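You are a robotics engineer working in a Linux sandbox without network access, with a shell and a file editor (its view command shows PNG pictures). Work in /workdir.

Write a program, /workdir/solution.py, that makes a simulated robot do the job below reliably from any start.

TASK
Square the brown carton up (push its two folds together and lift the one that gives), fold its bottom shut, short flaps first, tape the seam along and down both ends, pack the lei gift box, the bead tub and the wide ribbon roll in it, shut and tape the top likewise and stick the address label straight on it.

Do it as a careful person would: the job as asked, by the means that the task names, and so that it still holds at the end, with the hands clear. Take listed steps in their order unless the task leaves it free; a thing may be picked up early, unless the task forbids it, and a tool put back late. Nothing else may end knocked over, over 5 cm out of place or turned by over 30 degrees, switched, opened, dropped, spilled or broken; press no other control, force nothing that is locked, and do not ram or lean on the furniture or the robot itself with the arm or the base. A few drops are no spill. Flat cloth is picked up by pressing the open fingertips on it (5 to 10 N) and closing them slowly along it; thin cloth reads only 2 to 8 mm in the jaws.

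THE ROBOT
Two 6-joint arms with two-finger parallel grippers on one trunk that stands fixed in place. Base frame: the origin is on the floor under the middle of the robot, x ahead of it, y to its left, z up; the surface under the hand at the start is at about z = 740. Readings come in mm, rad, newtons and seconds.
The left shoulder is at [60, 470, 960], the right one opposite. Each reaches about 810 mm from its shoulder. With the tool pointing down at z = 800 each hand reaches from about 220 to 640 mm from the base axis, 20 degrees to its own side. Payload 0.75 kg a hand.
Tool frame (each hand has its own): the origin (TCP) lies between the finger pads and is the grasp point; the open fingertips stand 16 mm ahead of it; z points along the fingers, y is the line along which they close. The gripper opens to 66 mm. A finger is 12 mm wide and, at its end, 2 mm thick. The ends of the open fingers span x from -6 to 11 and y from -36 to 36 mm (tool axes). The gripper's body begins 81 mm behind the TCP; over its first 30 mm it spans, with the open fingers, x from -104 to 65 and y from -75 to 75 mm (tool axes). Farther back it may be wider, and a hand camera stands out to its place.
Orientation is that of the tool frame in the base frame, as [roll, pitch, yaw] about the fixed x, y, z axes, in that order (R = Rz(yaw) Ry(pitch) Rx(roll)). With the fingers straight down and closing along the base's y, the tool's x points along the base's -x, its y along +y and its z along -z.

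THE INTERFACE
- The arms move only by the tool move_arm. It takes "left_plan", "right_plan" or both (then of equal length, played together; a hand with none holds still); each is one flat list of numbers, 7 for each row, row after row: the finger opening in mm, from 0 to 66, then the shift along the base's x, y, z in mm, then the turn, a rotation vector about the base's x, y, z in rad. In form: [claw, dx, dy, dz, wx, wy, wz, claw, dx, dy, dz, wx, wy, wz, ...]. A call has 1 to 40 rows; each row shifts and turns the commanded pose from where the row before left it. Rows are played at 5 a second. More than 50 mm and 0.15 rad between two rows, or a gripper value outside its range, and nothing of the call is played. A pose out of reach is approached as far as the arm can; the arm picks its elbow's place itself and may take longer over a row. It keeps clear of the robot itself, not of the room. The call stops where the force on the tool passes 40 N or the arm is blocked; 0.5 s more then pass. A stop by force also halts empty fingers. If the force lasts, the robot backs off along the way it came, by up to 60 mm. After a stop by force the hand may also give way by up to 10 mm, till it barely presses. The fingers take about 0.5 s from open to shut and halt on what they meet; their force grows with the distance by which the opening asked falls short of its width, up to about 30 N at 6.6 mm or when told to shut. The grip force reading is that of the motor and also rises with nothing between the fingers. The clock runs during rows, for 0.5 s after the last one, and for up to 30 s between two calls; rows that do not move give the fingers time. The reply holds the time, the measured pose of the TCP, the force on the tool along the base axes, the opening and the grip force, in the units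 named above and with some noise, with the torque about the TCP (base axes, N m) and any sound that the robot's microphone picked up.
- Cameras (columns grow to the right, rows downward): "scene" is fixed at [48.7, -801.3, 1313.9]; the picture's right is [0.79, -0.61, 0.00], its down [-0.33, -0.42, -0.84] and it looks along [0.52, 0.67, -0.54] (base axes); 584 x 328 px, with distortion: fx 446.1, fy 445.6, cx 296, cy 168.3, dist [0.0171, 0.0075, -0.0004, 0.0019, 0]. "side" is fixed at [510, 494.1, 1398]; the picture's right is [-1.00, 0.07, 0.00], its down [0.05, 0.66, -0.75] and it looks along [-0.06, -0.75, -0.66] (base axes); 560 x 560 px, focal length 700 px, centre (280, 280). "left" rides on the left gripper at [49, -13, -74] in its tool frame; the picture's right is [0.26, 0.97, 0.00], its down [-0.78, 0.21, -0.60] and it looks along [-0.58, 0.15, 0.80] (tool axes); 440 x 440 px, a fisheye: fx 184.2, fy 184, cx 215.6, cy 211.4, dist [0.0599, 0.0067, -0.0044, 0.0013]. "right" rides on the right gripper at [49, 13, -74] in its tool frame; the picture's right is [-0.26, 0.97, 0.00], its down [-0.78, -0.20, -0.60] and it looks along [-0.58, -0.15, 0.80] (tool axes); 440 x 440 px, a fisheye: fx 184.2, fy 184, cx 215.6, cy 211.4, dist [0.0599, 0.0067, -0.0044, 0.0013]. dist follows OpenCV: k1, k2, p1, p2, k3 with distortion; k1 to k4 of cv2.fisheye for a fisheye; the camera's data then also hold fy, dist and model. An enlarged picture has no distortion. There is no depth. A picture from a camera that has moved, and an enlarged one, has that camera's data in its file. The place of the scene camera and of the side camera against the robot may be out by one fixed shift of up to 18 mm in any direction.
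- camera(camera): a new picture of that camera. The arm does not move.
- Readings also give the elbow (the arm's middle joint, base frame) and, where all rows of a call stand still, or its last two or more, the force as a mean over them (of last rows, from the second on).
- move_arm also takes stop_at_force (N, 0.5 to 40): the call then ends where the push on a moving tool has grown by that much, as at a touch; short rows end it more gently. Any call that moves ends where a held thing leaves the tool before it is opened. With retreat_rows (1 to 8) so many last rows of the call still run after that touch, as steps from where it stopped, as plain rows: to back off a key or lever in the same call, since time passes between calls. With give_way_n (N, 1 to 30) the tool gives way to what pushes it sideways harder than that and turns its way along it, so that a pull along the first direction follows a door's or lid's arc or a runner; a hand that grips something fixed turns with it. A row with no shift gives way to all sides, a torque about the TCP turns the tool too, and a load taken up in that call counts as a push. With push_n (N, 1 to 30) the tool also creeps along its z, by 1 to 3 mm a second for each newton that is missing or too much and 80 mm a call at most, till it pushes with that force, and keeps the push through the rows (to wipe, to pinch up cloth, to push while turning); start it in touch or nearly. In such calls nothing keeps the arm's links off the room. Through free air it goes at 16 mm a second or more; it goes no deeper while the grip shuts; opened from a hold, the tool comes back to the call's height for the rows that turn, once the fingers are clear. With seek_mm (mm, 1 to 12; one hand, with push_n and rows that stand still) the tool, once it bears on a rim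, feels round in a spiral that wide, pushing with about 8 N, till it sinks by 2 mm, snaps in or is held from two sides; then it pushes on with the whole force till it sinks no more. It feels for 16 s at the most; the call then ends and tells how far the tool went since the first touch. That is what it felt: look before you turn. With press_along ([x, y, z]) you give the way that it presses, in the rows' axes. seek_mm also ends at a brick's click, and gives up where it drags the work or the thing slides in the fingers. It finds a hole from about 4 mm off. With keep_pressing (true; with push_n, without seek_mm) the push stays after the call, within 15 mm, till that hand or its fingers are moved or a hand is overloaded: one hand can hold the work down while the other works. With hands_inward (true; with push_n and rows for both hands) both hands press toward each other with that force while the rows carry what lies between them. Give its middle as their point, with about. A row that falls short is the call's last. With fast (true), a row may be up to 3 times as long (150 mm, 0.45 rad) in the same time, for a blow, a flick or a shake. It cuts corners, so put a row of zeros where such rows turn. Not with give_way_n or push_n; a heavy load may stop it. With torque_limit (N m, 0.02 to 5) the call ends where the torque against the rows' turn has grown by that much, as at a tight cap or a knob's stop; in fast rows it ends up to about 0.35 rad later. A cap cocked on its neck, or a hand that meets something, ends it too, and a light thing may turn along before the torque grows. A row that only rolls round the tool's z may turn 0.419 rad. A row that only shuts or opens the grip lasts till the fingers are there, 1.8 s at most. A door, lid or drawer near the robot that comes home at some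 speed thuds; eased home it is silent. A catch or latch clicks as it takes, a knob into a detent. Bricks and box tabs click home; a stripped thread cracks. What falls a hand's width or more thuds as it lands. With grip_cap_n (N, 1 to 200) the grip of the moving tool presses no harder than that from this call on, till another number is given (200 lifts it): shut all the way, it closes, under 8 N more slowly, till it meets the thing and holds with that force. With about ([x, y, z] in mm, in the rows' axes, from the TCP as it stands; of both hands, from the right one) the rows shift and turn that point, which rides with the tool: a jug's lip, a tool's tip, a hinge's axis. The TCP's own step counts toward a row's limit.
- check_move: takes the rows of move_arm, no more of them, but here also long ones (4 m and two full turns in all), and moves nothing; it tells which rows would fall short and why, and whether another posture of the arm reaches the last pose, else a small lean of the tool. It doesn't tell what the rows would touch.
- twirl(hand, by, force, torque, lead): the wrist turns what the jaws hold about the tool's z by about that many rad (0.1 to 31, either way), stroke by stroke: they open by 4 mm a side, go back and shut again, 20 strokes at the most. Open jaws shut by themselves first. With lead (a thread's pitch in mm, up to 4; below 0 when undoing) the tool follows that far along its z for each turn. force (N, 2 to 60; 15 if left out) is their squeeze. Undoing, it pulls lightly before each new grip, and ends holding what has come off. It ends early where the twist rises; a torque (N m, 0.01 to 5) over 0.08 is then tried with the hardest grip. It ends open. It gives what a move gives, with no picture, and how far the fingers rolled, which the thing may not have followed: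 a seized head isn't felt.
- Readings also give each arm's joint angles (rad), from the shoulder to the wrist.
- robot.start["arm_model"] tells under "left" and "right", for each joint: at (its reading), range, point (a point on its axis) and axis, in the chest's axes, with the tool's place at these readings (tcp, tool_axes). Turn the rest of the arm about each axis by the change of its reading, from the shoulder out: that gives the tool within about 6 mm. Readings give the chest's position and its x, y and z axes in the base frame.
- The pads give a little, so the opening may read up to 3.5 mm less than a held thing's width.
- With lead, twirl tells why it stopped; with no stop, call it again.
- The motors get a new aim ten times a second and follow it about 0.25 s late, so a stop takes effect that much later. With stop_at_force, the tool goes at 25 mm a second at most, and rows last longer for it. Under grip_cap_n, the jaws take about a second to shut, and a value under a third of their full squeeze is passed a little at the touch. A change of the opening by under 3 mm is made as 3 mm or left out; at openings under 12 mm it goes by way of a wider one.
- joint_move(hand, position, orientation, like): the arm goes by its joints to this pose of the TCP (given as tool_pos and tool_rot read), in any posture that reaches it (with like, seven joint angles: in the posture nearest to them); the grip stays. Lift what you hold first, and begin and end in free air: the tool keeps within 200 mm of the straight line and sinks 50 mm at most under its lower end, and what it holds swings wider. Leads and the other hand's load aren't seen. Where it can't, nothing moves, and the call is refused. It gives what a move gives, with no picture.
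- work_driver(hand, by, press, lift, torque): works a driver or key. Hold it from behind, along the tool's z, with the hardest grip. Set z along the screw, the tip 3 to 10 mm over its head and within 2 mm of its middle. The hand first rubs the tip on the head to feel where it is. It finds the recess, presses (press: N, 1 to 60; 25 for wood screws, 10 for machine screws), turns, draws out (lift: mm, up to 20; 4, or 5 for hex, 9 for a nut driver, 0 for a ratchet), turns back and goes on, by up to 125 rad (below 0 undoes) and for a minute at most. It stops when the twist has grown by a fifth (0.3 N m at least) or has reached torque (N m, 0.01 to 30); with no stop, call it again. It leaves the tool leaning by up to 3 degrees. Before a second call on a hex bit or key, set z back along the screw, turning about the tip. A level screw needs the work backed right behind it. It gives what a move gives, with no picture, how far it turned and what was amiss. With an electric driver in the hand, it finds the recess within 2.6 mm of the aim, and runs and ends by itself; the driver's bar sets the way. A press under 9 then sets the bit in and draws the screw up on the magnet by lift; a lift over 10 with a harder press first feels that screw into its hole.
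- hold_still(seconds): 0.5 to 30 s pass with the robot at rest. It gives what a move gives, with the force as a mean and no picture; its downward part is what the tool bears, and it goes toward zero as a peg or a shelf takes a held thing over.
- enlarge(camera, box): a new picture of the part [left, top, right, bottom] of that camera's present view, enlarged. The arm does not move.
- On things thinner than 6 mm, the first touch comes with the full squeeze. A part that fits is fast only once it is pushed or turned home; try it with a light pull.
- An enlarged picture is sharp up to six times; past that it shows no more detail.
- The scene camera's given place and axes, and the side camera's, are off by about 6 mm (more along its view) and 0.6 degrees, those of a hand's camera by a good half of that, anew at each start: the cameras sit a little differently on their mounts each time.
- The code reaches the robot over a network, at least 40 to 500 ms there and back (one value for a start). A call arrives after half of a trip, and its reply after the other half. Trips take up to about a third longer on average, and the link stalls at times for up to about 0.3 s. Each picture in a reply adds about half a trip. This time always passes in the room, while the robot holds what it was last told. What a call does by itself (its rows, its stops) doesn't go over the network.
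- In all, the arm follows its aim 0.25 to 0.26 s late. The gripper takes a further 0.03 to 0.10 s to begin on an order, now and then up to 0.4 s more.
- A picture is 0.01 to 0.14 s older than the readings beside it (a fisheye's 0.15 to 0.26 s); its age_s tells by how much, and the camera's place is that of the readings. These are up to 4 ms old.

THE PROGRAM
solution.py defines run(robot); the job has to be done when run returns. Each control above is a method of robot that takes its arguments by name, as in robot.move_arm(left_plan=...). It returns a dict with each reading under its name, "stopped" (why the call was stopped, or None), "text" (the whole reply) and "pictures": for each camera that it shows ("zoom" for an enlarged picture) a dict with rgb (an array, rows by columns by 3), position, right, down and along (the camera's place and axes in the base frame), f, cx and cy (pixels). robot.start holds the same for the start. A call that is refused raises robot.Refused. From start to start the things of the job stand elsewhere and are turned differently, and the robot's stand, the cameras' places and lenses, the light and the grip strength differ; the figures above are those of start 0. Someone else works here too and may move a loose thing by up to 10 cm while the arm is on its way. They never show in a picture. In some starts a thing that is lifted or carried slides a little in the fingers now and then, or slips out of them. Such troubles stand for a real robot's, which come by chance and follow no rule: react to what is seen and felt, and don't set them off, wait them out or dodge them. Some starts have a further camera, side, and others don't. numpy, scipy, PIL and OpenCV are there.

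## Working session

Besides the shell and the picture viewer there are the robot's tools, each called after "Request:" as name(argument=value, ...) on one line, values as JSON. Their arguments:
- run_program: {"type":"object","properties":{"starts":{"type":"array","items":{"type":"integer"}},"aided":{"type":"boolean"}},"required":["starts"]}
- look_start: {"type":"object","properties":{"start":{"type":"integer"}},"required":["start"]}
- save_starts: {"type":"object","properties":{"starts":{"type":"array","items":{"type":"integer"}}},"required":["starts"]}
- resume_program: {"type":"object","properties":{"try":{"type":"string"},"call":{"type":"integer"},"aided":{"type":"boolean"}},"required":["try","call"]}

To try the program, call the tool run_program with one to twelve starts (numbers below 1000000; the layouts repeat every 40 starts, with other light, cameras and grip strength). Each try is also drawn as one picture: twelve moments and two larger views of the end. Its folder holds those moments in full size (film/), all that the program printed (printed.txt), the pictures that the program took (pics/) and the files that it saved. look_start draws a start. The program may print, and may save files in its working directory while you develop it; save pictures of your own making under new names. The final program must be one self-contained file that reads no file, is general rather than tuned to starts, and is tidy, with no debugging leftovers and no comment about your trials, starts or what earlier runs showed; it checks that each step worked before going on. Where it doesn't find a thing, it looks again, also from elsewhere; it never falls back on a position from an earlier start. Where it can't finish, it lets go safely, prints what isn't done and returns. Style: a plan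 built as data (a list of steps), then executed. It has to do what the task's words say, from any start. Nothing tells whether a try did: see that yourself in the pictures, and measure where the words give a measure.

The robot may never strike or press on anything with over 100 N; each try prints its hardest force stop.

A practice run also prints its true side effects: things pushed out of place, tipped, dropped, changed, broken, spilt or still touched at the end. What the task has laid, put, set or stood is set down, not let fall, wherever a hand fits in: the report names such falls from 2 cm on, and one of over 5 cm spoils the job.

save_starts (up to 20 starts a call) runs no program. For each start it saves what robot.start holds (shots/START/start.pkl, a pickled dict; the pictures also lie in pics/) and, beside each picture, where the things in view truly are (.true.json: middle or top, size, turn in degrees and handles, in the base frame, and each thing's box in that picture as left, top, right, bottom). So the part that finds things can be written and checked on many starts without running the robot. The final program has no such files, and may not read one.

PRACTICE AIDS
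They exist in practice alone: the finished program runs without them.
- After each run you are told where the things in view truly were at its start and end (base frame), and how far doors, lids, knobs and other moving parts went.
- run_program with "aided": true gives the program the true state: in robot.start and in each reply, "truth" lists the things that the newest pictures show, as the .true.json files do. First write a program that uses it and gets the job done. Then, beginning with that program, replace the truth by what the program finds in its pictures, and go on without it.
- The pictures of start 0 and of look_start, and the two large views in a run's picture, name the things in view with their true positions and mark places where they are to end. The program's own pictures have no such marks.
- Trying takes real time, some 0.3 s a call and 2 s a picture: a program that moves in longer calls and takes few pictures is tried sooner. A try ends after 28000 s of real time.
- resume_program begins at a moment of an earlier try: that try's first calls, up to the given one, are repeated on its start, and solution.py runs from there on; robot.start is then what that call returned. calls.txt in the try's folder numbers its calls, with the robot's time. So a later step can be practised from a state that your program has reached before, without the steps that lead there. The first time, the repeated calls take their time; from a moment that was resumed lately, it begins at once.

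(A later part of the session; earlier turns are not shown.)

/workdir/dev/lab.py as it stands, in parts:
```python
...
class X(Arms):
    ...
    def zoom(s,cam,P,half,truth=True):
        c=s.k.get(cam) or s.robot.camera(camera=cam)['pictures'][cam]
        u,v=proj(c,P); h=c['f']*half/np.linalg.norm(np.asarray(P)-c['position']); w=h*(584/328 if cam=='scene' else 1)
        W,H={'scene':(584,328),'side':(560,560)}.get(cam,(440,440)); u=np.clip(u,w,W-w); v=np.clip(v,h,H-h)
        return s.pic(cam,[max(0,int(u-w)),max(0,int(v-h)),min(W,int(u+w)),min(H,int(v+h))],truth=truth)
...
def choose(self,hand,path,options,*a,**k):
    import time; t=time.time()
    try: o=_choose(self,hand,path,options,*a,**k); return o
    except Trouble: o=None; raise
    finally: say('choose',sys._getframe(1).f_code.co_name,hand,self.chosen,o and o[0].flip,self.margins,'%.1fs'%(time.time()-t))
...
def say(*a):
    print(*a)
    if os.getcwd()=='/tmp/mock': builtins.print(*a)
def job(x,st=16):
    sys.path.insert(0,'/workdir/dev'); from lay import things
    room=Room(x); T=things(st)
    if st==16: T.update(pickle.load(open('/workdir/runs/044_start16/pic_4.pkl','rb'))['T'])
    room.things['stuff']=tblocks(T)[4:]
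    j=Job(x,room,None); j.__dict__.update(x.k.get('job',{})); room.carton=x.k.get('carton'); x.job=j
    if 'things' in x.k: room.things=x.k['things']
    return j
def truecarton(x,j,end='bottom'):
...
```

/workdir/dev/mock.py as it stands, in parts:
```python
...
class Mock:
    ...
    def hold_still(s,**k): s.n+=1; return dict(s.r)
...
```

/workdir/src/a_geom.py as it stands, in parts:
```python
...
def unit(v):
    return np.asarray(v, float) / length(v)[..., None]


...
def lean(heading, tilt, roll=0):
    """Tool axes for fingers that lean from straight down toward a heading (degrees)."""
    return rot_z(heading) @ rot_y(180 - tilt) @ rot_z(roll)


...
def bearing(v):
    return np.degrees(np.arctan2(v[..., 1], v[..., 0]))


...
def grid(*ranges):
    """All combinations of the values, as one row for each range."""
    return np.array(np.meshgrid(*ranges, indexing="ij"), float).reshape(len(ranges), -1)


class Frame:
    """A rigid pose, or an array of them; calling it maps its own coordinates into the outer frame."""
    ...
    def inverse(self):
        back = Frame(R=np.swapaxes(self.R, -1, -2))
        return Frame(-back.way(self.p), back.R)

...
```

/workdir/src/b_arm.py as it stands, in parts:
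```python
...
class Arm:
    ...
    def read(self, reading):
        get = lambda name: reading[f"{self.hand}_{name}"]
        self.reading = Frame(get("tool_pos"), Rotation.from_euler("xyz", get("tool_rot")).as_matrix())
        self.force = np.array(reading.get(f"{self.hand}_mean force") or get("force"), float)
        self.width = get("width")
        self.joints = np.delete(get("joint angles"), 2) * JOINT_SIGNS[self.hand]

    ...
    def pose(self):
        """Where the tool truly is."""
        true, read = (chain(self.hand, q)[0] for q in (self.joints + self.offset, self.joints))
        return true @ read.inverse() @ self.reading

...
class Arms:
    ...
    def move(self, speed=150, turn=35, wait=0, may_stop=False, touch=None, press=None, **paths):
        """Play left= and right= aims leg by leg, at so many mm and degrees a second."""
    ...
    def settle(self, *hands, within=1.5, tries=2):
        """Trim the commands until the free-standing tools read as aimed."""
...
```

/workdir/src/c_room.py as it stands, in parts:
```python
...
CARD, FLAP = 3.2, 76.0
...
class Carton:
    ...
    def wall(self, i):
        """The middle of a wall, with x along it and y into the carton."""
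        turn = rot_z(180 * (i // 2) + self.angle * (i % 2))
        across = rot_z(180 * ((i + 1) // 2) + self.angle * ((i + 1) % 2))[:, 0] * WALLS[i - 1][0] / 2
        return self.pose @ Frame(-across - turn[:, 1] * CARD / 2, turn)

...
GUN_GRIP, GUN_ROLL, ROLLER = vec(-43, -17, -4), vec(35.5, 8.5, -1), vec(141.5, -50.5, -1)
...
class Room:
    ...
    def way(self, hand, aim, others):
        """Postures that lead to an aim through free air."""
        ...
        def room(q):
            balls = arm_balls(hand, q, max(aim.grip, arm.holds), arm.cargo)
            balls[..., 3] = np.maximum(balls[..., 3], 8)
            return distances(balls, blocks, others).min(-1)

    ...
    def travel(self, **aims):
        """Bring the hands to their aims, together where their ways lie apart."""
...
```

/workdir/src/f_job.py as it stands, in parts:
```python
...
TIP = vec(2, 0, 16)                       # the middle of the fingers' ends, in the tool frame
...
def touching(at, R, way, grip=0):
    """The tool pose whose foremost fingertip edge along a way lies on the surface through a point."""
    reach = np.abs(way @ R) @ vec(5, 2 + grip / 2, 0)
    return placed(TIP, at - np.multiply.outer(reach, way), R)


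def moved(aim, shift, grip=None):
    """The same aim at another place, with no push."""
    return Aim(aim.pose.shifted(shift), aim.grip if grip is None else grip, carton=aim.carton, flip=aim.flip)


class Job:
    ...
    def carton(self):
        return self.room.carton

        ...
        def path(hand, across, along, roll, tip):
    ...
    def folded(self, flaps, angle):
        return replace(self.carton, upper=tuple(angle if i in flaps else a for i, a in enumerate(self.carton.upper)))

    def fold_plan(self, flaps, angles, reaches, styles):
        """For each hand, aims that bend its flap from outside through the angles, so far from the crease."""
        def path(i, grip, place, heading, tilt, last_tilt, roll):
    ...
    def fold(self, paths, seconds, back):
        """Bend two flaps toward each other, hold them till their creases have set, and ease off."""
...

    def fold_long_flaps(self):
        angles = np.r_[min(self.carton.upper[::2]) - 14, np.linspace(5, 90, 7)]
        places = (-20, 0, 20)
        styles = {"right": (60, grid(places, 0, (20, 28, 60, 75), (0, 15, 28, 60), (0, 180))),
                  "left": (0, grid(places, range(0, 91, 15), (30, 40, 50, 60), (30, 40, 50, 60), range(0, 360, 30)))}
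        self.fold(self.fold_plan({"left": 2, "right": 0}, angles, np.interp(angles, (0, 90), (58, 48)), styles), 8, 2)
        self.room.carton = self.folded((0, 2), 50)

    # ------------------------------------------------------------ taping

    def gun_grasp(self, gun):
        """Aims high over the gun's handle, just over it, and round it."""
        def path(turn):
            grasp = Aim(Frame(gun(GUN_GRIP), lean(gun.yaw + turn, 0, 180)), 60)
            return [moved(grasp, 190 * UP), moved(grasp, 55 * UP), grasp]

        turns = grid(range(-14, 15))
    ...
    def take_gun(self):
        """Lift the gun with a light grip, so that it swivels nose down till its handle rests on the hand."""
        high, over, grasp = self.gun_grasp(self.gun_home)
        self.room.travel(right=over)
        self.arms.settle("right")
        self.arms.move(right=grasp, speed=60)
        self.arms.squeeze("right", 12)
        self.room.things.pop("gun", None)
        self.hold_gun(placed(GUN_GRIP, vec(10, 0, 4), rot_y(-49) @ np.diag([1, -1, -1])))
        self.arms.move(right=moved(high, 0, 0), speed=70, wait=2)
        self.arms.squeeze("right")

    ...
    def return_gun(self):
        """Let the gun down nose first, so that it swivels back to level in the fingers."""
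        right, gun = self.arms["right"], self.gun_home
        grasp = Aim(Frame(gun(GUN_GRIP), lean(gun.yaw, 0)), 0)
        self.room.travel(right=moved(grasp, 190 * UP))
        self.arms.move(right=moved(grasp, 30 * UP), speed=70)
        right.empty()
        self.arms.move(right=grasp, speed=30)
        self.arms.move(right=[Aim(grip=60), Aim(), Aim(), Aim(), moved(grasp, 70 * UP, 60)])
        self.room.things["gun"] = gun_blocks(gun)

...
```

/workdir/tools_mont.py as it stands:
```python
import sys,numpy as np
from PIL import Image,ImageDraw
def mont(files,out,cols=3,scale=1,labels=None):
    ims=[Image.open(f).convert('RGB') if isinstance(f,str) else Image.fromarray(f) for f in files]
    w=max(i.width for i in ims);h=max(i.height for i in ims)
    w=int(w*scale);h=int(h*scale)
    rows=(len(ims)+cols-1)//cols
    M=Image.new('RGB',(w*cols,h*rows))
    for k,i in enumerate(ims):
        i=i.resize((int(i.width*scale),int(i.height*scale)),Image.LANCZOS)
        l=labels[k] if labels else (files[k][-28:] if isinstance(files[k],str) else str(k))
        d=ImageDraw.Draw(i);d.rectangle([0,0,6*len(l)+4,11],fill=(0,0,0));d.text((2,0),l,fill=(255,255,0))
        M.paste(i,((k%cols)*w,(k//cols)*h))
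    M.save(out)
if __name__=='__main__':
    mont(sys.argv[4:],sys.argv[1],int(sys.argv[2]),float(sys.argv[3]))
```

```bash
cd /workdir
cat last.sh; cat dev/mock.py; cat > solution.py <<'E'
import sys; sys.path.insert(0,'/workdir/dev')
from lab import *
@guarded
def run(robot):
    x=X(robot,('079_start16',123)); L=x['left']; R=x['right']; x.quiet=True
    j=job(x)
    def look(*a): x.zoom('side',(370,-180,880),200); truecarton(x,j)
    def note(*a): say([x[h].pose.p-x[h].aim.pose.p for h in HANDS]); x.zoom('side',(370,-180,880),200)
    Job.look=look; Job.note=note
    truecarton(x,j)
    flaps = {"left": 3, "right": 1}
    for most,sec in ((128,30),(128,2),(150,8)):
        steep = 44, grid(0, 0, (20, 30, 40), (10,16,24, 28, 32), (0, 180))
        angles = np.linspace(min(j.carton.upper[1::2]) - 15, most, 7)
        reaches = np.interp(angles, (40, 130), (56, 32))
        j.fold(j.fold_plan(flaps, angles, reaches, dict.fromkeys(HANDS, steep)), sec, 0)
        look()
E
python3 dev/mock.py 16
```

```text
#!/bin/bash
# last.sh [cols scale] : print last run's output, montage of own pictures
d=$(ls -d runs/* | sort -V | tail -1); echo $d; cat $d/log.txt | cut -c1-260
python3 tools_mont.py tmp/m.png ${1:-3} ${2:-1} $d/p[0-9]*.png; date
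"""dry run of solution.py on a kinematic stand-in: catches code errors, reach and joint limits"""
import warnings; warnings.simplefilter("ignore")
import sys,os,pickle,glob,runpy,re
sys.path[:0]=['/workdir/dev','/workdir/src']
from kin import *
src=open('/workdir/solution.py').read()
class Mock:
    class Refused(Exception): pass
    def __init__(s):
        m=re.search(r"X\(robot,\('(\w+)',(\d+)\)",src); st=sys.argv[1] if len(sys.argv)>1 else '37'
        s.start=pickle.load(open(f'/workdir/shots/{st}/start.pkl','rb')); s.pics=s.start['pictures']; s.r=dict(s.start); s.n=0
        s.T={}
        for f in sorted(glob.glob('/workdir/runs/018_start37/pic_*.pkl')): s.T.update(pickle.load(open(f,'rb'))['T'])
        s.cmd={h:[V(*s.r[h+'_tool_pos']),Rot.from_euler('xyz',s.r[h+'_tool_rot']).as_matrix()] for h in SH}
        if m:
            d=pickle.load(open(f'/workdir/runs/{m[1]}/st_{m[2]}.pkl','rb')); s.r={k:v for k,v in d['r'].items() if 'out of reach' not in k}; s.cmd={h:list(d['cmd'][h][:2]) for h in SH}; s.n=int(m[2])
            for f in sorted(glob.glob(f'/workdir/runs/{m[1]}/pic_*.pkl'),key=lambda f:int(f.split('_')[-1][:-4])):
                if int(f.split('_')[-1][:-4])<=s.n: s.T.update(pickle.load(open(f,'rb'))['T'])
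        s.q={h:q6(h,s.r[h+'_joint angles']) for h in SH}
    def move_arm(s,left_plan=None,right_plan=None,**k):
        s.n+=1
        for h,pl in (('left',left_plan),('right',right_plan)):
            if pl is None: continue
            bad=set()
            for row in np.reshape(pl,(-1,7)):
                assert np.linalg.norm(row[1:4])<=50 and np.linalg.norm(row[4:])<=0.15 or k.get('fast')
                c=s.cmd[h]; c[0]=c[0]+row[1:4]; c[1]=Rv(row[4:])@c[1]
                C=[q for q in (ik(h,*c,f) for f in (0,1)) if q is not None]
                if not C: bad.add('reach'); continue
                q=min(C,key=lambda q:np.abs(q-s.q[h]).sum())
                if np.abs(q-s.q[h]).max()>0.6: bad.add('jump')
                if ((q<LIM[:,0])|(q>LIM[:,1])).any(): bad.add('limit%s'%np.where((q<LIM[:,0])|(q>LIM[:,1]))[0])
                if abs(q[4])<0.15: bad.add('sing')
                s.q[h]=q
            if bad and s.__dict__.setdefault('w',[]).append(1) is None and len(s.w)<7: print('call',s.n,h,bad,np.round(deg(s.q[h])))
            s.r[h+'_tool_pos']=list(c[0]); s.r[h+'_tool_rot']=list(Rot.from_matrix(c[1]).as_euler('xyz')); s.r[h+'_joint angles']=q7(h,s.q[h]); s.r[h+'_width']=row[0]
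        s.r['stopped']=None
        for h in SH: s.r[h+'_mean force']=[0,0,0]
        return dict(s.r)
    def joint_move(s,hand,position,orientation,like):
        s.n+=1; h=hand; s.cmd[h]=[V(*position),Rot.from_euler('xyz',orientation).as_matrix()]; s.q[h]=q6(h,like)
        s.r[h+'_tool_pos']=position; s.r[h+'_tool_rot']=orientation; s.r[h+'_joint angles']=like; s.r['stopped']=None; return dict(s.r)
    def check_move(s,**k): s.n+=1; return dict(text="ok")
    def hold_still(s,**k): s.n+=1; return dict(s.r)
    def camera(s,camera): s.n+=1; return dict(pictures={camera:s.pics[camera]},truth=list(s.T.values()))
    def enlarge(s,camera,box): s.n+=1; return dict(pictures={'zoom':s.pics[camera]},truth=list(s.T.values()))
os.makedirs('/tmp/mock',exist_ok=True); os.chdir('/tmp/mock')
runpy.run_path('/workdir/solution.py')['run'](Mock()); print('mock ok')
choose fold_plan left [ 0.  0. 40. 32.  0.] 1 [31.2 28.8 20.6  2.4] 0.0s
choose fold_plan right [ 0.  0. 40. 32.  0.] 1 [128.9  63.8  34.4   2.4] 0.0s
[array([-10.2,   6.4, -17.6]), array([  7.3, -12.1,  -9. ])]
choose fold_plan left [ 0.  0. 40. 32.  0.] 1 [31.2 28.8 20.6  2.4] 0.0s
choose fold_plan right [ 0.  0. 40. 32.  0.] 1 [128.9  63.8  34.4   2.4] 0.0s
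[array([ -9.9,   6.8, -20.9]), array([  6.8, -12.5, -12. ])]
choose fold_plan left [ 0.  0. 40. 28.  0.] 1 [26.8 28.8 19.  -2.1] 0.0s
choose fold_plan right [ 0.  0. 40. 24.  0.] 1 [128.9  58.8  34.4  -1. ] 0.0s
[array([-11.9,   3.8, -13.5]), array([ 10.5, -16.5,  -2.4])]
mock ok
```

Request:
resume_program(try="079_start16", call=123, aided=true)

```text
start 16: the program ran to its end; ended at 406 s after 23 calls; force stops 0; side effects: none; picture: runs/080_start16/film.png
truly, at the start (base frame, mm): brown carton middle [479.0, -87.0, 742.0], turned -92.0 degrees; lei gift box middle [495.0, 193.0, 763.0], turned -97.0 degrees; brown carton inside top [434.0, -86.0, 818.0], turned -92.0 degrees; bead tub middle [427.0, 246.0, 767.0], turned -99.0 degrees; wide ribbon roll middle [414.0, 165.0, 764.0], turned -109.0 degrees; address label middle [626.0, 151.0, 815.0], turned -99.0 degrees; order tray middle [455.0, 199.0, 746.0], turned -99.0 degrees; brown carton front bottom flap middle [390.0, -84.0, 742.0], turned to 0.0 degrees (shut 90.0, open 0.0); brown carton back bottom flap middle [386.0, -234.0, 751.0], turned to 0.0 degrees (shut 90.0, open 0.0); brown carton left bottom flap middle [395.0, -49.0, 748.0], turned to 0.0 degrees (shut 90.0, open 0.0); brown carton right bottom flap middle [388.0, -269.0, 744.0], turned to -0.0 degrees (shut 90.0, open 0.0); brown carton back wall middle [474.0, -237.0, 751.0], turned to 178.0 degrees (shut 90.0, open 0.0); brown carton left wall middle [480.0, -52.0, 748.0], turned to 2.0 degrees (shut 90.0, open 0.0); brown carton right wall middle [473.0, -272.0, 744.0], turned to 2.0 degrees (shut 90.0, open 0.0); label feeder middle [651.0, 146.0, 777.0], turned -99.0 degrees; brown carton left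 top flap middle [565.0, -54.0, 748.0], turned to 0.0 degrees (shut 90.0, open 0.0)
truly, at the end (base frame, mm): brown carton middle [299.0, -256.0, 866.0], turned -53.0 degrees; lei gift box middle [495.0, 193.0, 763.0], turned -97.0 degrees; brown carton inside top [360.0, -210.0, 911.0], turned -53.0 degrees; bead tub middle [427.0, 246.0, 767.0], turned -99.0 degrees; wide ribbon roll middle [414.0, 165.0, 764.0], turned -109.0 degrees; address label middle [626.0, 151.0, 815.0], turned -99.0 degrees; brown carton right bottom flap middle [407.0, -270.0, 914.0], turned to 88.8 degrees (shut 90.0, open 0.0); brown carton left bottom flap middle [317.0, -154.0, 914.0], turned to 89.1 degrees (shut 90.0, open 0.0); brown carton left wall middle [295.0, -123.0, 866.0], turned to 88.0 degrees (shut 90.0, open 0.0); brown carton right wall middle [429.0, -302.0, 866.0], turned to 88.0 degrees (shut 90.0, open 0.0); brown carton back bottom flap middle [425.0, -168.0, 955.0], turned to -1.0 degrees (shut 90.0, open 0.0); brown carton front bottom flap middle [299.0, -256.0, 955.0], turned to -0.2 degrees (shut 90.0, open 0.0); brown carton back wall middle [425.0, -168.0, 866.0], turned to 92.0 degrees (shut 90.0, open 0.0); brown carton right top flap middle [429.0, -302.0, 782.0], turned to -0.1 degrees (shut 90.0, open 0.0); brown carton left top flap middle [295.0, -123.0, 782.0], turned to -0.0 degrees (shut 90.0, open 0.0); brown carton back top flap middle [424.0, -168.0, 778.0], turned to 0.5 degrees (shut 90.0, open 0.0)
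truly, parts that move: brown carton front bottom flap turns from 90 (shut) to 0 (open) degrees: 0 at the start, -1 to 0.2 on the way, -0.2 at the end; brown carton back bottom flap turns from 90 (shut) to 0 (open) degrees: 0 at the start, -1.1 to 0 on the way, -1 at the end; brown carton left bottom flap turns from 90 (shut) to 0 (open) degrees: 0 at the start, 0 to 146.9 on the way, 89.1 at the end; brown carton right bottom flap turns from 90 (shut) to 0 (open) degrees: -0 at the start, -0 to 146.5 on the way, 88.8 at the end; brown carton back wall turns from 90 (shut) to 0 (open) degrees: 178 at the start, 88.6 to 178 on the way, 92 at the end; brown carton left wall turns from 90 (shut) to 0 (open) degrees: 2 at the start, 2 to 91.4 on the way, 88 at the end; brown carton right wall turns from 90 (shut) to 0 (open) degrees: 2 at the start, 2 to 91.4 on the way, 88 at the end; brown carton left top flap turns from 90 (shut) to 0 (open) degrees: 0 at the start, 0 to 0 on the way, -0 at the end
```

```bash
cd /workdir; ./last.sh 3 0.6
```

```text
runs/080_start16
  carton [ 376.2 -203.9  866. ] -53.0 [-1.0, 77.7, -1.1, 78.3]
choose fold_plan left [ 0.  0. 40. 32.  0.] 1 [31.1 29.3 20.8  2.4] 0.0s
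choose fold_plan right [ 0.  0. 40. 32.  0.] 1 [126.6  63.8  33.6   2.4] 0.0s
[array([-1.1,  2.2, -4.3]), array([ 2.9, -0. , -3. ])]
128 TRUTH Bl=139 Br=138 wl=89.4 wr=89.4 carton[314, -248, 866] y-54 t90
130 TRUTH Bl=84.4 Br=83.6 wl=89.2 wr=89.2 carton[314, -248, 866] y-54 t90
  carton [ 376. -203.  866.] -54.0 [-1.0, 83.6, -1.1, 84.4]
choose fold_plan left [ 0.  0. 40. 32.  0.] 1 [33.7 28.  21.4  2.5] 0.0s
choose fold_plan right [ 0.  0. 40. 32.  0.] 1 [131.5  63.   35.1   2.5] 0.0s
[array([ 0.2,  2.3, -5.5]), array([ 3.7, -0.5, -2.7])]
136 TRUTH Bl=139 Br=138 wl=89.2 wr=89.2 carton[314, -247, 866] y-54 t90
138 TRUTH Bl=84.4 Br=83.7 wl=89 wr=89 carton[313, -246, 866] y-54 t90
  carton [ 375. -201.  866.] -54.0 [0.2, 83.7, -1.1, 84.4]
choose fold_plan left [ 0.  0. 40. 24.  0.] 1 [17.5 27.5 16.5 -1.7] 0.0s
choose fold_plan right [ 0.  0. 40. 24.  0.] 1 [132.   58.   35.3  -1.7] 0.0s
[array([-1.1,  0.5,  6.1]), array([ 3.4, -0. ,  8.7])]
144 TRUTH Bl=147 Br=146 wl=88.9 wr=88.9 carton[314, -244, 866] y-54 t90
146 TRUTH Bl=89.1 Br=88.8 wl=88 wr=88 carton[299, -256, 866] y-53 t90
  carton [ 360.2 -209.9  866. ] -53.0 [-0.2, 88.8, -1.0, 89.1]
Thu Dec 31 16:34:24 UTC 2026
```

```bash
cd /workdir
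cat > solution.py <<'E'
import sys; sys.path.insert(0,'/workdir/dev')
from lab import *
@guarded
def run(robot):
    x=X(robot,('080_start16',138)); L=x['left']; R=x['right']; x.quiet=True
    j=job(x)
    def look(*a): x.zoom('side',(370,-180,880),200); truecarton(x,j)
    def note(*a): say([x[h].pose.p-x[h].aim.pose.p for h in HANDS]); x.zoom('side',(370,-180,880),200)
    Job.look=look; Job.note=note
    truecarton(x,j)
    angles = np.r_[min(j.carton.upper[::2]) - 14, np.linspace(5, 90, 7)]
    places = (-20, 0, 20)
    styles = {"right": (60, grid(places, 0, (20, 28, 60, 75), (0, 15, 28, 60), (0, 180))),
              "left": (0, grid(places, range(0, 91, 15), (30, 40, 50, 60), (30, 40, 50, 60), range(0, 360, 30)))}
    paths=j.fold_plan({"left": 2, "right": 0}, angles, np.interp(angles, (0, 90), (58, 48)), styles)
    j.room.travel(**{h:p[0] for h,p in paths.items()}); x.settle(*HANDS)
    for a,b in ((1,2),(2,3),(3,4),(4,6),(6,8)):
        x.move(**{h:p[a:b] for h,p in paths.items()},speed=45); note()
    x.robot.hold_still(seconds=6); note()
E
python3 dev/mock.py 16
```

```text
choose fold_plan right [-20.   0.  20.   0.   0.] 1 [174.6  37.6  48.6  16.6] 0.0s
choose fold_plan left [-20.  60.  60.  60. 180.] 1 [38.1 12.6 19.7  3.7] 0.2s
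[array([-4.2, -2.1, 20.8]), array([1.7, 2.8, 1.5])]
[array([-13.5,  -6.7,  13.5]), array([2.9, 3.5, 1.7])]
[array([-21.5, -10.1,  -6.7]), array([3.7, 3.7, 0.9])]
[array([-16.6,  -5.9, -11.8]), array([ 2.1,  2.5, -1.6])]
[array([ -1.1,   2.2, -13.6]), array([-0.7,  0.8, -3.3])]
[array([ -1.1,   2.2, -13.6]), array([-0.7,  0.8, -3.3])]
mock ok
```

Request:
resume_program(try="080_start16", call=138, aided=true)

```text
start 16: the program ran to its end; ended at 419 s after 15 calls; force stops 0; side effects: order carton left bottom is still touched; order carton back bottom is still touched; order carton front bottom is still touched; picture: runs/081_start16/film.png
truly, at the start (base frame, mm): brown carton middle [479.0, -87.0, 742.0], turned -92.0 degrees; lei gift box middle [495.0, 193.0, 763.0], turned -97.0 degrees; brown carton inside top [434.0, -86.0, 818.0], turned -92.0 degrees; bead tub middle [427.0, 246.0, 767.0], turned -99.0 degrees; wide ribbon roll middle [414.0, 165.0, 764.0], turned -109.0 degrees; address label middle [626.0, 151.0, 815.0], turned -99.0 degrees; order tray middle [455.0, 199.0, 746.0], turned -99.0 degrees; brown carton front bottom flap middle [390.0, -84.0, 742.0], turned to 0.0 degrees (shut 90.0, open 0.0); brown carton back bottom flap middle [386.0, -234.0, 751.0], turned to 0.0 degrees (shut 90.0, open 0.0); brown carton left bottom flap middle [395.0, -49.0, 748.0], turned to 0.0 degrees (shut 90.0, open 0.0); brown carton right bottom flap middle [388.0, -269.0, 744.0], turned to -0.0 degrees (shut 90.0, open 0.0); brown carton back wall middle [474.0, -237.0, 751.0], turned to 178.0 degrees (shut 90.0, open 0.0); brown carton left wall middle [480.0, -52.0, 748.0], turned to 2.0 degrees (shut 90.0, open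 0.0); brown carton right wall middle [473.0, -272.0, 744.0], turned to 2.0 degrees (shut 90.0, open 0.0); label feeder middle [651.0, 146.0, 777.0], turned -99.0 degrees; brown carton left top flap middle [565.0, -54.0, 748.0], turned to 0.0 degrees (shut 90.0, open 0.0)
truly, at the end (base frame, mm): brown carton middle [371.0, -209.0, 867.0], turned -53.0 degrees; lei gift box middle [495.0, 193.0, 763.0], turned -97.0 degrees; brown carton inside top [433.0, -163.0, 911.0], turned -53.0 degrees; bead tub middle [427.0, 246.0, 767.0], turned -99.0 degrees; wide ribbon roll middle [414.0, 165.0, 764.0], turned -109.0 degrees; address label middle [626.0, 151.0, 815.0], turned -99.0 degrees; brown carton front bottom flap middle [374.0, -207.0, 955.0], turned to 4.2 degrees (shut 90.0, open 0.0); brown carton left bottom flap middle [390.0, -105.0, 913.0], turned to 90.3 degrees (shut 90.0, open 0.0); brown carton back bottom flap middle [465.0, -141.0, 919.0], turned to 87.7 degrees (shut 90.0, open 0.0); brown carton left wall middle [367.0, -74.0, 866.0], turned to 89.2 degrees (shut 90.0, open 0.0); brown carton right bottom flap middle [478.0, -222.0, 914.0], turned to 89.6 degrees (shut 90.0, open 0.0); brown carton back wall middle [496.0, -118.0, 866.0], turned to 90.8 degrees (shut 90.0, open 0.0); brown carton front top flap middle [371.0, -209.0, 778.0], turned to -0.9 degrees (shut 90.0, open 0.0); brown carton right wall middle [500.0, -253.0, 866.0], turned to 89.2 degrees (shut 90.0, open 0.0); brown carton left top flap middle [367.0, -74.0, 782.0], turned to -0.0 degrees (shut 90.0, open 0.0); brown carton back top flap middle [494.0, -120.0, 778.0], turned to 3.9 degrees (shut 90.0, open 0.0)
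truly, parts that move: brown carton front bottom flap turns from 90 (shut) to 0 (open) degrees: 0 at the start, -1 to 14.4 on the way, 4.2 at the end; brown carton back bottom flap turns from 90 (shut) to 0 (open) degrees: 0 at the start, -1.1 to 87.7 on the way, 87.7 at the end; brown carton left bottom flap turns from 90 (shut) to 0 (open) degrees: 0 at the start, 0 to 139.4 on the way, 90.3 at the end; brown carton right bottom flap turns from 90 (shut) to 0 (open) degrees: -0 at the start, -0 to 138.2 on the way, 89.6 at the end; brown carton back wall turns from 90 (shut) to 0 (open) degrees: 178 at the start, 90.6 to 178 on the way, 90.8 at the end; brown carton left wall turns from 90 (shut) to 0 (open) degrees: 2 at the start, 2 to 89.4 on the way, 89.2 at the end; brown carton right wall turns from 90 (shut) to 0 (open) degrees: 2 at the start, 2 to 89.4 on the way, 89.2 at the end; brown carton left top flap turns from 90 (shut) to 0 (open) degrees: 0 at the start, 0 to 0 on the way, -0 at the end
```

```bash
cd /workdir; ./last.sh 3 0.6
```

```text
runs/081_start16
  carton [ 375. -201.  866.] -54.0 [0.2, 83.7, -1.1, 84.4]
choose fold_plan right [-20.   0.  20.   0.   0.] 1 [174.   37.6  48.7  16.6] 0.0s
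choose fold_plan left [-20.  60.  60.  60. 180.] 1 [40.2 12.4 20.2  3.7] 0.2s
[array([ 5. ,  2.7, -1.7]), array([-3. , -0.2, -2.8])]
143 TRUTH Bb=1.9 Bf=2.2 Bl=84.4 Br=83.6 wl=88.1 wr=88.1 carton[311, -247, 866] y-53 t90
[array([16.7,  9.7,  0.6]), array([-2.8,  0.2, -3.4])]
145 TRUTH Bb=9.3 Bf=9.4 Bl=84.4 Br=83.7 Tb=1.8 wl=88.2 wr=88.2 carton[317, -242, 866] y-54 t90
[array([28.2, 16.5,  4.3]), array([-3.7,  0.3, -5.2])]
147 TRUTH Bb=16.2 Bf=14.4 Bl=84.3 Br=84 Tb=3.7 wl=88.8 wr=88.8 carton[325, -238, 866] y-55 t90
[array([-7.8, -4. , -3.1]), array([-2. ,  1.1, -4.8])]
149 TRUTH Bb=67.2 Bf=3.9 Bl=88 Br=88.4 Tb=2.1 wl=89.4 wr=89.4 carton[360, -217, 866] y-54 t90
[array([-0.3,  0.5, -4.3]), array([-3.9, -0.6, -5.5])]
151 TRUTH Bb=86.5 Bf=4.2 Bl=89.4 Br=89.5 Tb=3.9 wl=89.2 wr=89.2 carton[371, -209, 866] y-53 t90
[array([-0.3,  0.5, -4.3]), array([-3.9, -0.6, -5.5])]
153 TRUTH Bb=87.7 Bf=4.2 Bl=90.3 Br=89.6 Tb=3.9 wl=89.2 wr=89.2 carton[371, -209, 867] y-53 t90
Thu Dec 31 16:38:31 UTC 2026
```

```bash
cd /workdir
cat > solution.py <<'E'
import sys; sys.path.insert(0,'/workdir/dev')
from lab import *
@guarded
def run(robot):
    x=X(robot,('079_start16',123)); L=x['left']; R=x['right']; x.quiet=True
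    j=job(x)
    def look(*a): x.zoom('side',(370,-180,880),200); truecarton(x,j)
    def note(*a): say([x[h].pose.p-x[h].aim.pose.p for h in HANDS]); x.zoom('side',(370,-180,880),200)
    Job.look=look; Job.note=note
    truecarton(x,j)
    def on(i,angle,reach,force,grip,place,heading,tilt,roll,off=0):
        flap=j.carton.flap(i,angle); R=lean(bearing(j.carton.wall(i).R[:,1])+heading,tilt,roll)
        at=flap(0,-CARD/2-off,reach)+j.carton.pose.way(place,0,0)
        return Aim(touching(at,R,flap.R[:,1],grip),grip,force*flap.R[:,1],j.folded([i],angle))
    back=j.room.choose('right',lambda tilt,roll:[on(0,0,-6,0,60,0,0,tilt,roll,o) for o in (18,0)],grid((30,40,50,60,75),(0,180)),beside=[],least=-9)
    prof=[(0,48,0,18),(0,48,2,0),(12,48,5,0),(30,50,4,0),(50,54,3,0),(70,58,3,0),(90,60,3,0),(90,60,20,0)]
    o=grid(range(0,91,15),(30,40,50,60),range(0,360,30))
    left=j.room.choose('left',lambda *o:[on(2,a,r,f,0,0,*o,off) for a,r,f,off in prof],o,o[0]/300,beside=back[1:],least=-9)
    j.room.travel(left=left[0],right=back[0]); x.settle(*HANDS)
    x.move(right=back[1],speed=45)
    x.move(left=left[1:3],right=replace(back[1],push=-left[2].push*(1,1,0)),speed=30,wait=2); note()
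    for f in (7,9,11,13):
        if j.carton.pose.inverse()(L.pose(TIP))[1]<52: break
        x.move(left=replace(left[2],push=unit(left[2].push)*f),wait=5); say(f); note()
    x.move(left=left[3:],right=back[1],speed=45,wait=10); note()
E
python3 dev/mock.py 16
```

```text
choose run right [30.  0.] 1 [337.2  10.5  32.2   6.7] 0.0s
choose run left [ 60.  60. 150.] 1 [22.6 13.4 14.4  0. ] 0.1s
[array([-38. , -19. ,   7.9]), array([7.8, 7.1, 7.5])]
[array([-15.5,  12.1, -62.8]), array([-0.7, -0.4, -2.5])]
mock ok
```

```bash
cd /workdir; sed -i 's/(90,60,20,0)/(90,60,5,0)/' solution.py; python3 dev/mock.py 16
```

```text
choose run right [30.  0.] 1 [337.2  10.5  32.2   6.7] 0.0s
choose run left [ 60.  60. 150.] 1 [22.6 13.4 14.4  0. ] 0.1s
[array([-38. , -19. ,   7.9]), array([7.8, 7.1, 7.5])]
[array([ -4.4,   1.8, -15.1]), array([-0.7, -0.4, -2.5])]
mock ok
```

Request:
resume_program(try="079_start16", call=123, aided=true)

```text
start 16: the program ran to its end; ended at 359 s after 14 calls; force stops 0; side effects: order carton is still touched; order carton back bottom is still touched; picture: runs/082_start16/film.png
truly, at the start (base frame, mm): brown carton middle [479.0, -87.0, 742.0], turned -92.0 degrees; lei gift box middle [495.0, 193.0, 763.0], turned -97.0 degrees; brown carton inside top [434.0, -86.0, 818.0], turned -92.0 degrees; bead tub middle [427.0, 246.0, 767.0], turned -99.0 degrees; wide ribbon roll middle [414.0, 165.0, 764.0], turned -109.0 degrees; address label middle [626.0, 151.0, 815.0], turned -99.0 degrees; order tray middle [455.0, 199.0, 746.0], turned -99.0 degrees; brown carton front bottom flap middle [390.0, -84.0, 742.0], turned to 0.0 degrees (shut 90.0, open 0.0); brown carton back bottom flap middle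 [386.0, -234.0, 751.0], turned to 0.0 degrees (shut 90.0, open 0.0); brown carton left bottom flap middle [395.0, -49.0, 748.0], turned to 0.0 degrees (shut 90.0, open 0.0); brown carton right bottom flap middle [388.0, -269.0, 744.0], turned to -0.0 degrees (shut 90.0, open 0.0); brown carton back wall middle [474.0, -237.0, 751.0], turned to 178.0 degrees (shut 90.0, open 0.0); brown carton left wall middle [480.0, -52.0, 748.0], turned to 2.0 degrees (shut 90.0, open 0.0); brown carton right wall middle [473.0, -272.0, 744.0], turned to 2.0 degrees (shut 90.0, open 0.0); label feeder middle [651.0, 146.0, 777.0], turned -99.0 degrees; brown carton left top flap middle [565.0, -54.0, 748.0], turned to 0.0 degrees (shut 90.0, open 0.0)
truly, at the end (base frame, mm): brown carton middle [319.0, -251.0, 866.0], turned -52.0 degrees; lei gift box middle [495.0, 193.0, 763.0], turned -97.0 degrees; brown carton inside top [380.0, -204.0, 911.0], turned -52.0 degrees; bead tub middle [427.0, 246.0, 767.0], turned -99.0 degrees; wide ribbon roll middle [414.0, 165.0, 764.0], turned -109.0 degrees; address label middle [626.0, 151.0, 815.0], turned -99.0 degrees; brown carton back bottom flap middle [439.0, -160.0, 955.0], turned to 4.3 degrees (shut 90.0, open 0.0); brown carton front bottom flap middle [318.0, -252.0, 955.0], turned to -1.0 degrees (shut 90.0, open 0.0); brown carton back wall middle [442.0, -159.0, 866.0], turned to 90.9 degrees (shut 90.0, open 0.0); brown carton left bottom flap middle [334.0, -146.0, 921.0], turned to 78.3 degrees (shut 90.0, open 0.0); brown carton right bottom flap middle [426.0, -264.0, 921.0], turned to 77.7 degrees (shut 90.0, open 0.0); brown carton left wall middle [312.0, -117.0, 866.0], turned to 89.1 degrees (shut 90.0, open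 0.0); brown carton front top flap middle [319.0, -251.0, 778.0], turned to 0.3 degrees (shut 90.0, open 0.0); brown carton right wall middle [449.0, -293.0, 866.0], turned to 89.1 degrees (shut 90.0, open 0.0); brown carton back top flap middle [441.0, -159.0, 778.0], turned to 0.9 degrees (shut 90.0, open 0.0); brown carton left top flap middle [312.0, -117.0, 782.0], turned to -0.0 degrees (shut 90.0, open 0.0)
truly, parts that move: brown carton front bottom flap turns from 90 (shut) to 0 (open) degrees: 0 at the start, -1 to 0 on the way, -1 at the end; brown carton back bottom flap turns from 90 (shut) to 0 (open) degrees: 0 at the start, -1.1 to 13.8 on the way, 4.3 at the end; brown carton left bottom flap turns from 90 (shut) to 0 (open) degrees: 0 at the start, 0 to 78.4 on the way, 78.3 at the end; brown carton right bottom flap turns from 90 (shut) to 0 (open) degrees: -0 at the start, -0 to 78.4 on the way, 77.7 at the end; brown carton back wall turns from 90 (shut) to 0 (open) degrees: 178 at the start, 90.1 to 178 on the way, 90.9 at the end; brown carton left wall turns from 90 (shut) to 0 (open) degrees: 2 at the start, 2 to 89.9 on the way, 89.1 at the end; brown carton right wall turns from 90 (shut) to 0 (open) degrees: 2 at the start, 2 to 89.9 on the way, 89.1 at the end; brown carton left top flap turns from 90 (shut) to 0 (open) degrees: 0 at the start, 0 to 0 on the way, -0 at the end
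```

```bash
cd /workdir; ./last.sh 3 0.6
```

```text
runs/082_start16
  carton [ 376.2 -203.9  866. ] -53.0 [-1.0, 77.7, -1.1, 78.3]
choose run right [30.  0.] 1 [336.7  10.5  32.3   6.7] 0.0s
choose run left [60. 60. 30.] 1 [21.2 13.8 14.4 -4.9] 0.1s
[array([ 6.5,  4.5, -2.7]), array([3.2, 4.7, 2.8])]
129 TRUTH Bb=10.2 Bl=78.3 Br=78 wl=89.3 wr=89.3 carton[319, -252, 866] y-53 t90
7
[array([ 3.2,  3.9, -3.2]), array([3.2, 4.8, 2.7])]
131 TRUTH Bb=13.6 Bl=78.3 Br=78.2 wl=89.9 wr=89.9 carton[319, -252, 866] y-53 t90
9
[array([ 1.9,  4. , -3.2]), array([2.8, 4.5, 2.3])]
133 TRUTH Bb=13.8 Bl=78.4 Br=78.4 wl=89.9 wr=89.9 carton[318, -252, 866] y-53 t90
TROUBLE a move ended early: stopped in row 6 (left hand): the arm was blocked; the commanded pose is now the measured 
136 TRUTH Bb=4.2 Bl=78.3 Br=77.7 wl=89.2 wr=89.2 carton[319, -251, 866] y-52 t90
ENDED a move ended early: stopped in row 6 (left hand): the arm was blocked; the commanded pose is now the
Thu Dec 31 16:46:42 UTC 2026
```

```bash
cd /workdir
python3 - <<'E'
import re
s=open('src/f_job.py').read()
a=s.index("    def fold_long_flaps(self):"); b=s.index("    # ------------------------------------------------------------ taping")
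s=s[:a]+'''    def on_flap(self, i, stages, grip, place, heading, tilt, last_tilt, roll):
        """Aims on a flap's outer face, or with a force below zero on its inner one.

        Each stage gives the flap's angle, the distance from its crease, the force and the gap.
        """
        aims, side = [], np.sign(sum(stage[2] for stage in stages))
        for (angle, reach, force, gap), part in zip(stages, np.linspace(0, 1, len(stages))):
            flap = self.carton.flap(i, angle)
            R = lean(bearing(side * self.carton.wall(i).R[:, 1]) + heading, tilt + part * (last_tilt - tilt), roll)
            at = flap(0, -side * (CARD / 2 + gap), reach) + self.carton.pose.way(place, 0, 0)
            aims.append(Aim(touching(at, R, side * flap.R[:, 1], grip), grip, force * flap.R[:, 1],
                            self.folded([i], angle)))
        return aims

    def fold_long_flaps(self):
        """The right hand backs the carton while the left shuts the far flap, then the left holds it down."""
        room, arms = self.room, self.arms
        backing = room.choose("right", lambda *o: self.on_flap(0, [(0, -6, 0, 18), (0, -6, 3, 0)], 60, *o),
                              grid(0, 0, range(30, 80, 10), range(30, 80, 10), (0, 180)), beside=[], least=-9)
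        far = [(0, 48, 0, 18), (0, 48, 2, 0), (12, 48, 4.5, 0), (30, 50, 4, 0), (50, 54, 3, 0), (70, 58, 3, 0),
               (90, 60, 3, 0), (90, 60, 18, 0)]
        options = grid(0, range(0, 91, 15), range(30, 61, 10), range(30, 61, 10), range(0, 360, 30))
        left = room.choose("left", lambda *o: self.on_flap(2, far, 0, *o), options, (options[1] + options[3]) / 300,
                           backing[1:], least=-9)
        room.travel(left=left[0], right=backing[0])
        arms.settle(*HANDS)
        arms.move(right=moved(backing[1], 0), speed=45)
        arms.move(left=left[1:], right=[backing[1]] * 4 + [moved(backing[1], 0)], speed=45)
        room.carton = self.folded([2], 90)
        self.note()
        near = [(0, 20, 0, 12), (0, 60, 0, 12), (0, 60, 1, 0)] + [(a, 60 - a / 9, 3.5, 0) for a in range(15, 91, 15)]
        options = grid((0, 20, 40), 0, range(20, 80, 10), range(0, 70, 10), (0, 180))
        right = room.choose("right", lambda *o: self.on_flap(0, near, 60, *o), options, options[0] / 200,
                            flips=[backing[0].flip], least=-9)
        arms.move(right=[backing[0]] + right, speed=45)
        arms.robot.hold_still(seconds=5)
        self.note()
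        arms.move(right=[moved(aim, 0) for aim in right[:3:-1]], left=[moved(aim, 0) for aim in left[:2:-1]], speed=80)
        room.carton = self.folded((0, 2), 52)

'''+s[b:]
s=s.replace('''        right, gun = self.arms["right"], self.gun_home
        grasp = Aim(Frame(gun(GUN_GRIP), lean(gun.yaw, 0)), 0)
''','''        right, gun = self.arms["right"], self.gun_home
        grasp = moved(self.gun_taken, 0, 0)
''').replace('''        self.room.travel(right=over)
''','''        self.gun_taken = grasp
        self.room.travel(right=over)
''')
open('src/f_job.py','w').write(s)
E
cat runs/073_start16/solution.py 2>/dev/null || ls runs/073_start16; cat runs/076_start16/solution.py;  cat runs/076_start16/log.txt | cut -c1-220
```

```text
import sys; sys.path.insert(0,'/workdir/dev')
from lab import *
@guarded
def run(robot):
    x=X(robot,('072_start16',195)); L=x['left']; R=x['right']; x.quiet=True
    j=job(x); j.room.carton=Carton(boxpose(x.T),90,(90,)*4); j.gun_home=Frame((494,-465,769),rot_z(1))
    j.carry(390,-190,-50); x.pic('scene'); j.room.carton=j.carton if ismock(x) else replace(j.carton,pose=boxpose(x.T))
    def look(): x.zoom('side',(370,-150,900),190)
    j.take_gun(); x.pic("right"); x.pic("scene"); ismock(x) or j.hold_gun(R.pose.inverse()@gpose(x))
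    up,first,second,down=j.tape_run()
    h=j.press_top(((-60,-30,0,30,60),(50,)),up+first+second+down,False)
    j.room.travel(left=h[0],right=j.rolling(165,20,-50)); x.move(left=[moved(h[1],0),h[1]],speed=40); x.settle('right'); x.pic('scene',truth=True)
    def where():
        if ismock(x): return
        F=gpose(x); say('   in box',j.carton.pose.inverse()(F(ROLLER)),'Tz',R.pose.R[:,2]@x.robot.r['right_torque']*100); return F
    if not ismock(x): j.hold_gun(R.pose.inverse()@where())
    x.quiet=False
    up,first,second,down=j.tape_run()
    x.move(right=[moved(up[0],j.carton.pose.way(10,0,0)),moved(up[0],0),up[0]],speed=40,wait=2); x.pic('scene'); where()
    x.move(right=up[1:]+first,speed=50,turn=25); x.pic('scene',truth=True); where()
    x.move(right=second+down[:1],speed=60,turn=25); look(); where()
    x.move(right=down[1:],speed=40,turn=25); look(); where()
    x.move(right=[j.rolling(-END-20,TOP-55,60),j.rolling(-END-24,TOP-58,35)],speed=40,turn=25); look(); where()
    x.move(right=[j.rolling(-END-50,TOP-50,35)],speed=40,turn=25); look(); where()
import sys; sys.path.insert(0,'/workdir/dev')
from lab import *
@guarded
def run(robot):
    x=X(robot,('073_start16',212)); L=x['left']; R=x['right']; x.quiet=True
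    j=job(x); j.lead=np.zeros(3); B=j.carton.pose; j.hold_gun(j.gun_in_hand)
    def look(): x.zoom('side',(370,-150,900),190)
    def note(leg,miss): say(x.robot.n,np.array(leg[:3]),'miss',miss,'Tz %.0f'%(R.pose.R[:,2]@x.robot.r['right_torque']*100),R.width)
    j.note=note
    def where():
        x.robot.camera(camera='side'); x.mark()
        if ismock(x): return R.pose@j.gun_in_hand
        F=gpose(x); say('   in box',B.inverse()(F(ROLLER)),'box',B.inverse()(boxpose(x.T).p),boxpose(x.T).yaw); return F
    h=j.press_top(((-50,-30,0,30,60),(58,)),[j.rolling(*s[-1]) for s in TAPE_FINISH[2:]]+[j.rolling(u,TOP_RUN,10) for u in (20,-10,-40,-65,-90)]+[j.rolling(-WALL_RUN,TOP_RUN,u) for u in (35,50)],False)
    j.room.travel(left=h[0],right=j.rolling(165,20,-58)); x.move(left=[moved(h[1],0),h[1]],speed=40); x.settle('right')
    j.hold_gun(R.pose.inverse()@where())
    j.roll(TAPE_START)
    j.roll(TAPE_FINISH[:3]); where()
    for st in TAPE_FINISH[3:]+[[(-WALL_RUN,TOP-52,50,(3,0))],[(-WALL_RUN,TOP-54,38,(2,0))],[(-WALL_RUN-25,TOP-56,45,FREE)]]:
        j.roll([st]); x.zoom('scene',B(-120,0,30),80,False)
    where()
    x.move(left=h[0]); j.room.travel(left=Aim(Frame((300,400,1000),lean(-10,0)),66)); look()
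choose press_top left [-50.  58. -45.  50. 240.] -1 [36.9 32.2 21.2 12. ] 0.2s
   tw -6.75 tilt 95 inhand [144.   31.1 141.9] [ -6.1 -49.8  -3.4] [19.6 -0.4  5.2]
   in box [161.2  -5.1  18.3] box [-1.4 -0.1  1. ] -50.0
219 [137.2  20.5 -58. ] miss [ 1.3 -0.9 -3.6] Tz -20 22.7
220 [125.2  20.5 -58. ] miss [ 6.8  8.5 -5.8] Tz -47 22.5
221 [125.2  47.5 -58. ] miss [ 8.   1.6 -1.4] Tz -54 22.5
222 [111.2  68.5   0. ] miss [ 4.1 -4.9  6. ] Tz 7 22.1
223 [80.  64.5  0. ] miss [-27.3  12.5   6.1] Tz -49 22.1
224 [38.  64.5  0. ] miss [25.9 -1.7  0.3] Tz 21 21.6
225 [-10.   64.5   5. ] miss [ 3.3 -1.  -0.2] Tz 15 21.6
226 [-60.   64.5  10. ] miss [-3.4  0.7 -0.1] Tz -8 21.6
227 [-113.2   64.5   15. ] miss [-3.7  1.5  0.8] Tz -29 21.6
   tw -5.5 tilt 79 inhand [169.7  33.5 114.8] [ -4.8 -39.   -3.2] [22.   4.8  2.9]
   in box [-115.2  -38.2   67.1] box [-9.1 -6.6  0. ] -55.0
229 [-129.2   64.5   70. ] miss [ 5.5 -6.4 -1. ] Tz 32 21.6
231 [-130.2   46.5   70. ] miss [-1.8 -0.5  3.2] Tz 31 21.6
233 [-125.2   45.5   70. ] miss [-16.6   3.3  -2.3] Tz 57 21.8
235 [-125.2    2.5   70. ] miss [-18.4   4.4  -5.4] Tz 46 22.1
237 [-125.2    0.5   50. ] miss [-20.6   3.1   0.7] Tz 27 22.1
239 [-125.2   -1.5   38. ] miss [-14.8   1.3   3.5] Tz 21 22.1
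241 [-150.2   -3.5   45. ] miss [ 8.  -1.5  2. ] Tz 28 21.8
   tw -1.5 tilt 83 inhand [170.5  45.2 106.6] [ -2.  -36.1   1.4] [20.1  5.7  1.8]
   in box [-177.2  -40.5  -10.3] box [1.7 8.2 0. ] -46.0
249 TRUTH Bb=90.4 Bf=90.2 Bl=90.6 Br=90.7 wl=89.6 carton[340, -239, 866] y-46 t90
```

```bash
cd /workdir; cat dev/lay.py dev/top.py; python3 dev/top.py 16 11 39 6; ls tmp | head -30
```

```text
import json,glob,numpy as np
def things(s):
    T={}
    for f in sorted(glob.glob(f'/workdir/shots/{s}/pics/*.true.json')):
        for t in json.load(open(f))['things']: T[t['name'].replace('order carton','brown carton')]=t
    return T
if __name__=='__main__':
  names=set()
  for s in range(40):
    T=things(s); o=f'{s:2d} '; names|=set(T)
    for n in ('brown carton','order tray','address label','red tape gun'):
        t=T.get(n); o+=(f"{n[-5:]}({t['centre'][0]:.0f},{t['centre'][1]:.0f},{t['yaw']:.0f}) " if t else '- ')
    c=T.get('brown carton',{}).get('centre',[0,0])
    print(o,'dL %.0f dR %.0f'%(np.hypot(c[0]-60,c[1]-470),np.hypot(c[0]-60,c[1]+470)),'S' if glob.glob(f'/workdir/shots/{s}/pics/*side.png') else '')
  print(names)
"""top views of layouts from the start pictures (side+scene on table plane)"""
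import sys,pickle,cv2,numpy as np; sys.path[:0]=['/workdir/dev','/workdir/src']
from lab import proj,rot_z
from lay import things
S=0.33
def px(p): return (int((520-p[1])*S),int((860-p[0])*S))
def top(s):
    st=pickle.load(open(f'/workdir/shots/{s}/start.pkl','rb')); v,u=np.mgrid[:int(720*S),:int(1300*S)]; P=np.stack([860-v/S,520-u/S,740+0*u],-1); out=np.zeros(P.shape,np.uint8)
    for cam in ('right','scene','side'):
        c=st['pictures'][cam]; uv=proj(c,P).astype(np.float32); im=cv2.remap(c['rgb'],uv[...,0],uv[...,1],1); m=im.sum(2)>150; out[m]=im[m]
    for n,t in things(s).items():
        if n in('order tray','label feeder'):
            cv2.polylines(out,[np.array([px(np.array(t['centre'])+rot_z(t['yaw'])@(np.array(t['size'])*k/2)) for k in ((1,1,0),(1,-1,0),(-1,-1,0),(-1,1,0))])],True,(255,0,255))
    for x in (200,400,600): cv2.line(out,px((x,520)),px((x,-780)),(0,160,255))
    for y in (-600,-400,-200,0,200,400): cv2.line(out,px((140,y)),px((860,y)),(0,160,255) if y else (255,0,0))
    cv2.putText(out,str(s),(2,14),0,.5,(255,255,0),2); return out
if __name__=='__main__':
    I=[top(int(a)) for a in sys.argv[1:]]; cv2.imwrite('/workdir/tmp/m.png',np.vstack([np.hstack(I[i:i+3]) for i in range(0,len(I),3)])[...,::-1])
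cal13_all.pkl
cal13_flex+bl.pkl
cal13_flex.pkl
cal13_off.pkl
cal16_all.pkl
cal16_flex+bl.pkl
cal16_flex.pkl
cal16_off.pkl
cal37_all.pkl
cal37_flex+bl.pkl
cal37_flex.pkl
cal37_off.pkl
m.png
m2.png
sfm13.pkl
sfm16.pkl
sfm37.pkl
t1.py
t2.pyTraceback (most recent call last):
  File "/workdir/dev/top.py", line 18, in <module>
    I=[top(int(a)) for a in sys.argv[1:]]; cv2.imwrite('/workdir/tmp/m.png',np.vstack([np.hstack(I[i:i+3]) for i in range(0,len(I),3)])[...,::-1])
                                                                            ~~~~~~~~~^^^^^^^^^^^^^^^^^^^^^^^^^^^^^^^^^^^^^^^^^^^^^^^^^^
    return _nx.concatenate(arrs, 0, dtype=dtype, casting=casting)
           ~~~~~~~~~~~~~~~^^^^^^^^^^^^^^^^^^^^^^^^^^^^^^^^^^^^^^^
ValueError: all the input array dimensions except for the concatenation axis must match exactly, but along dimension 1, the array at index 0 has size 1287 and the array at index 1 has size 429
```

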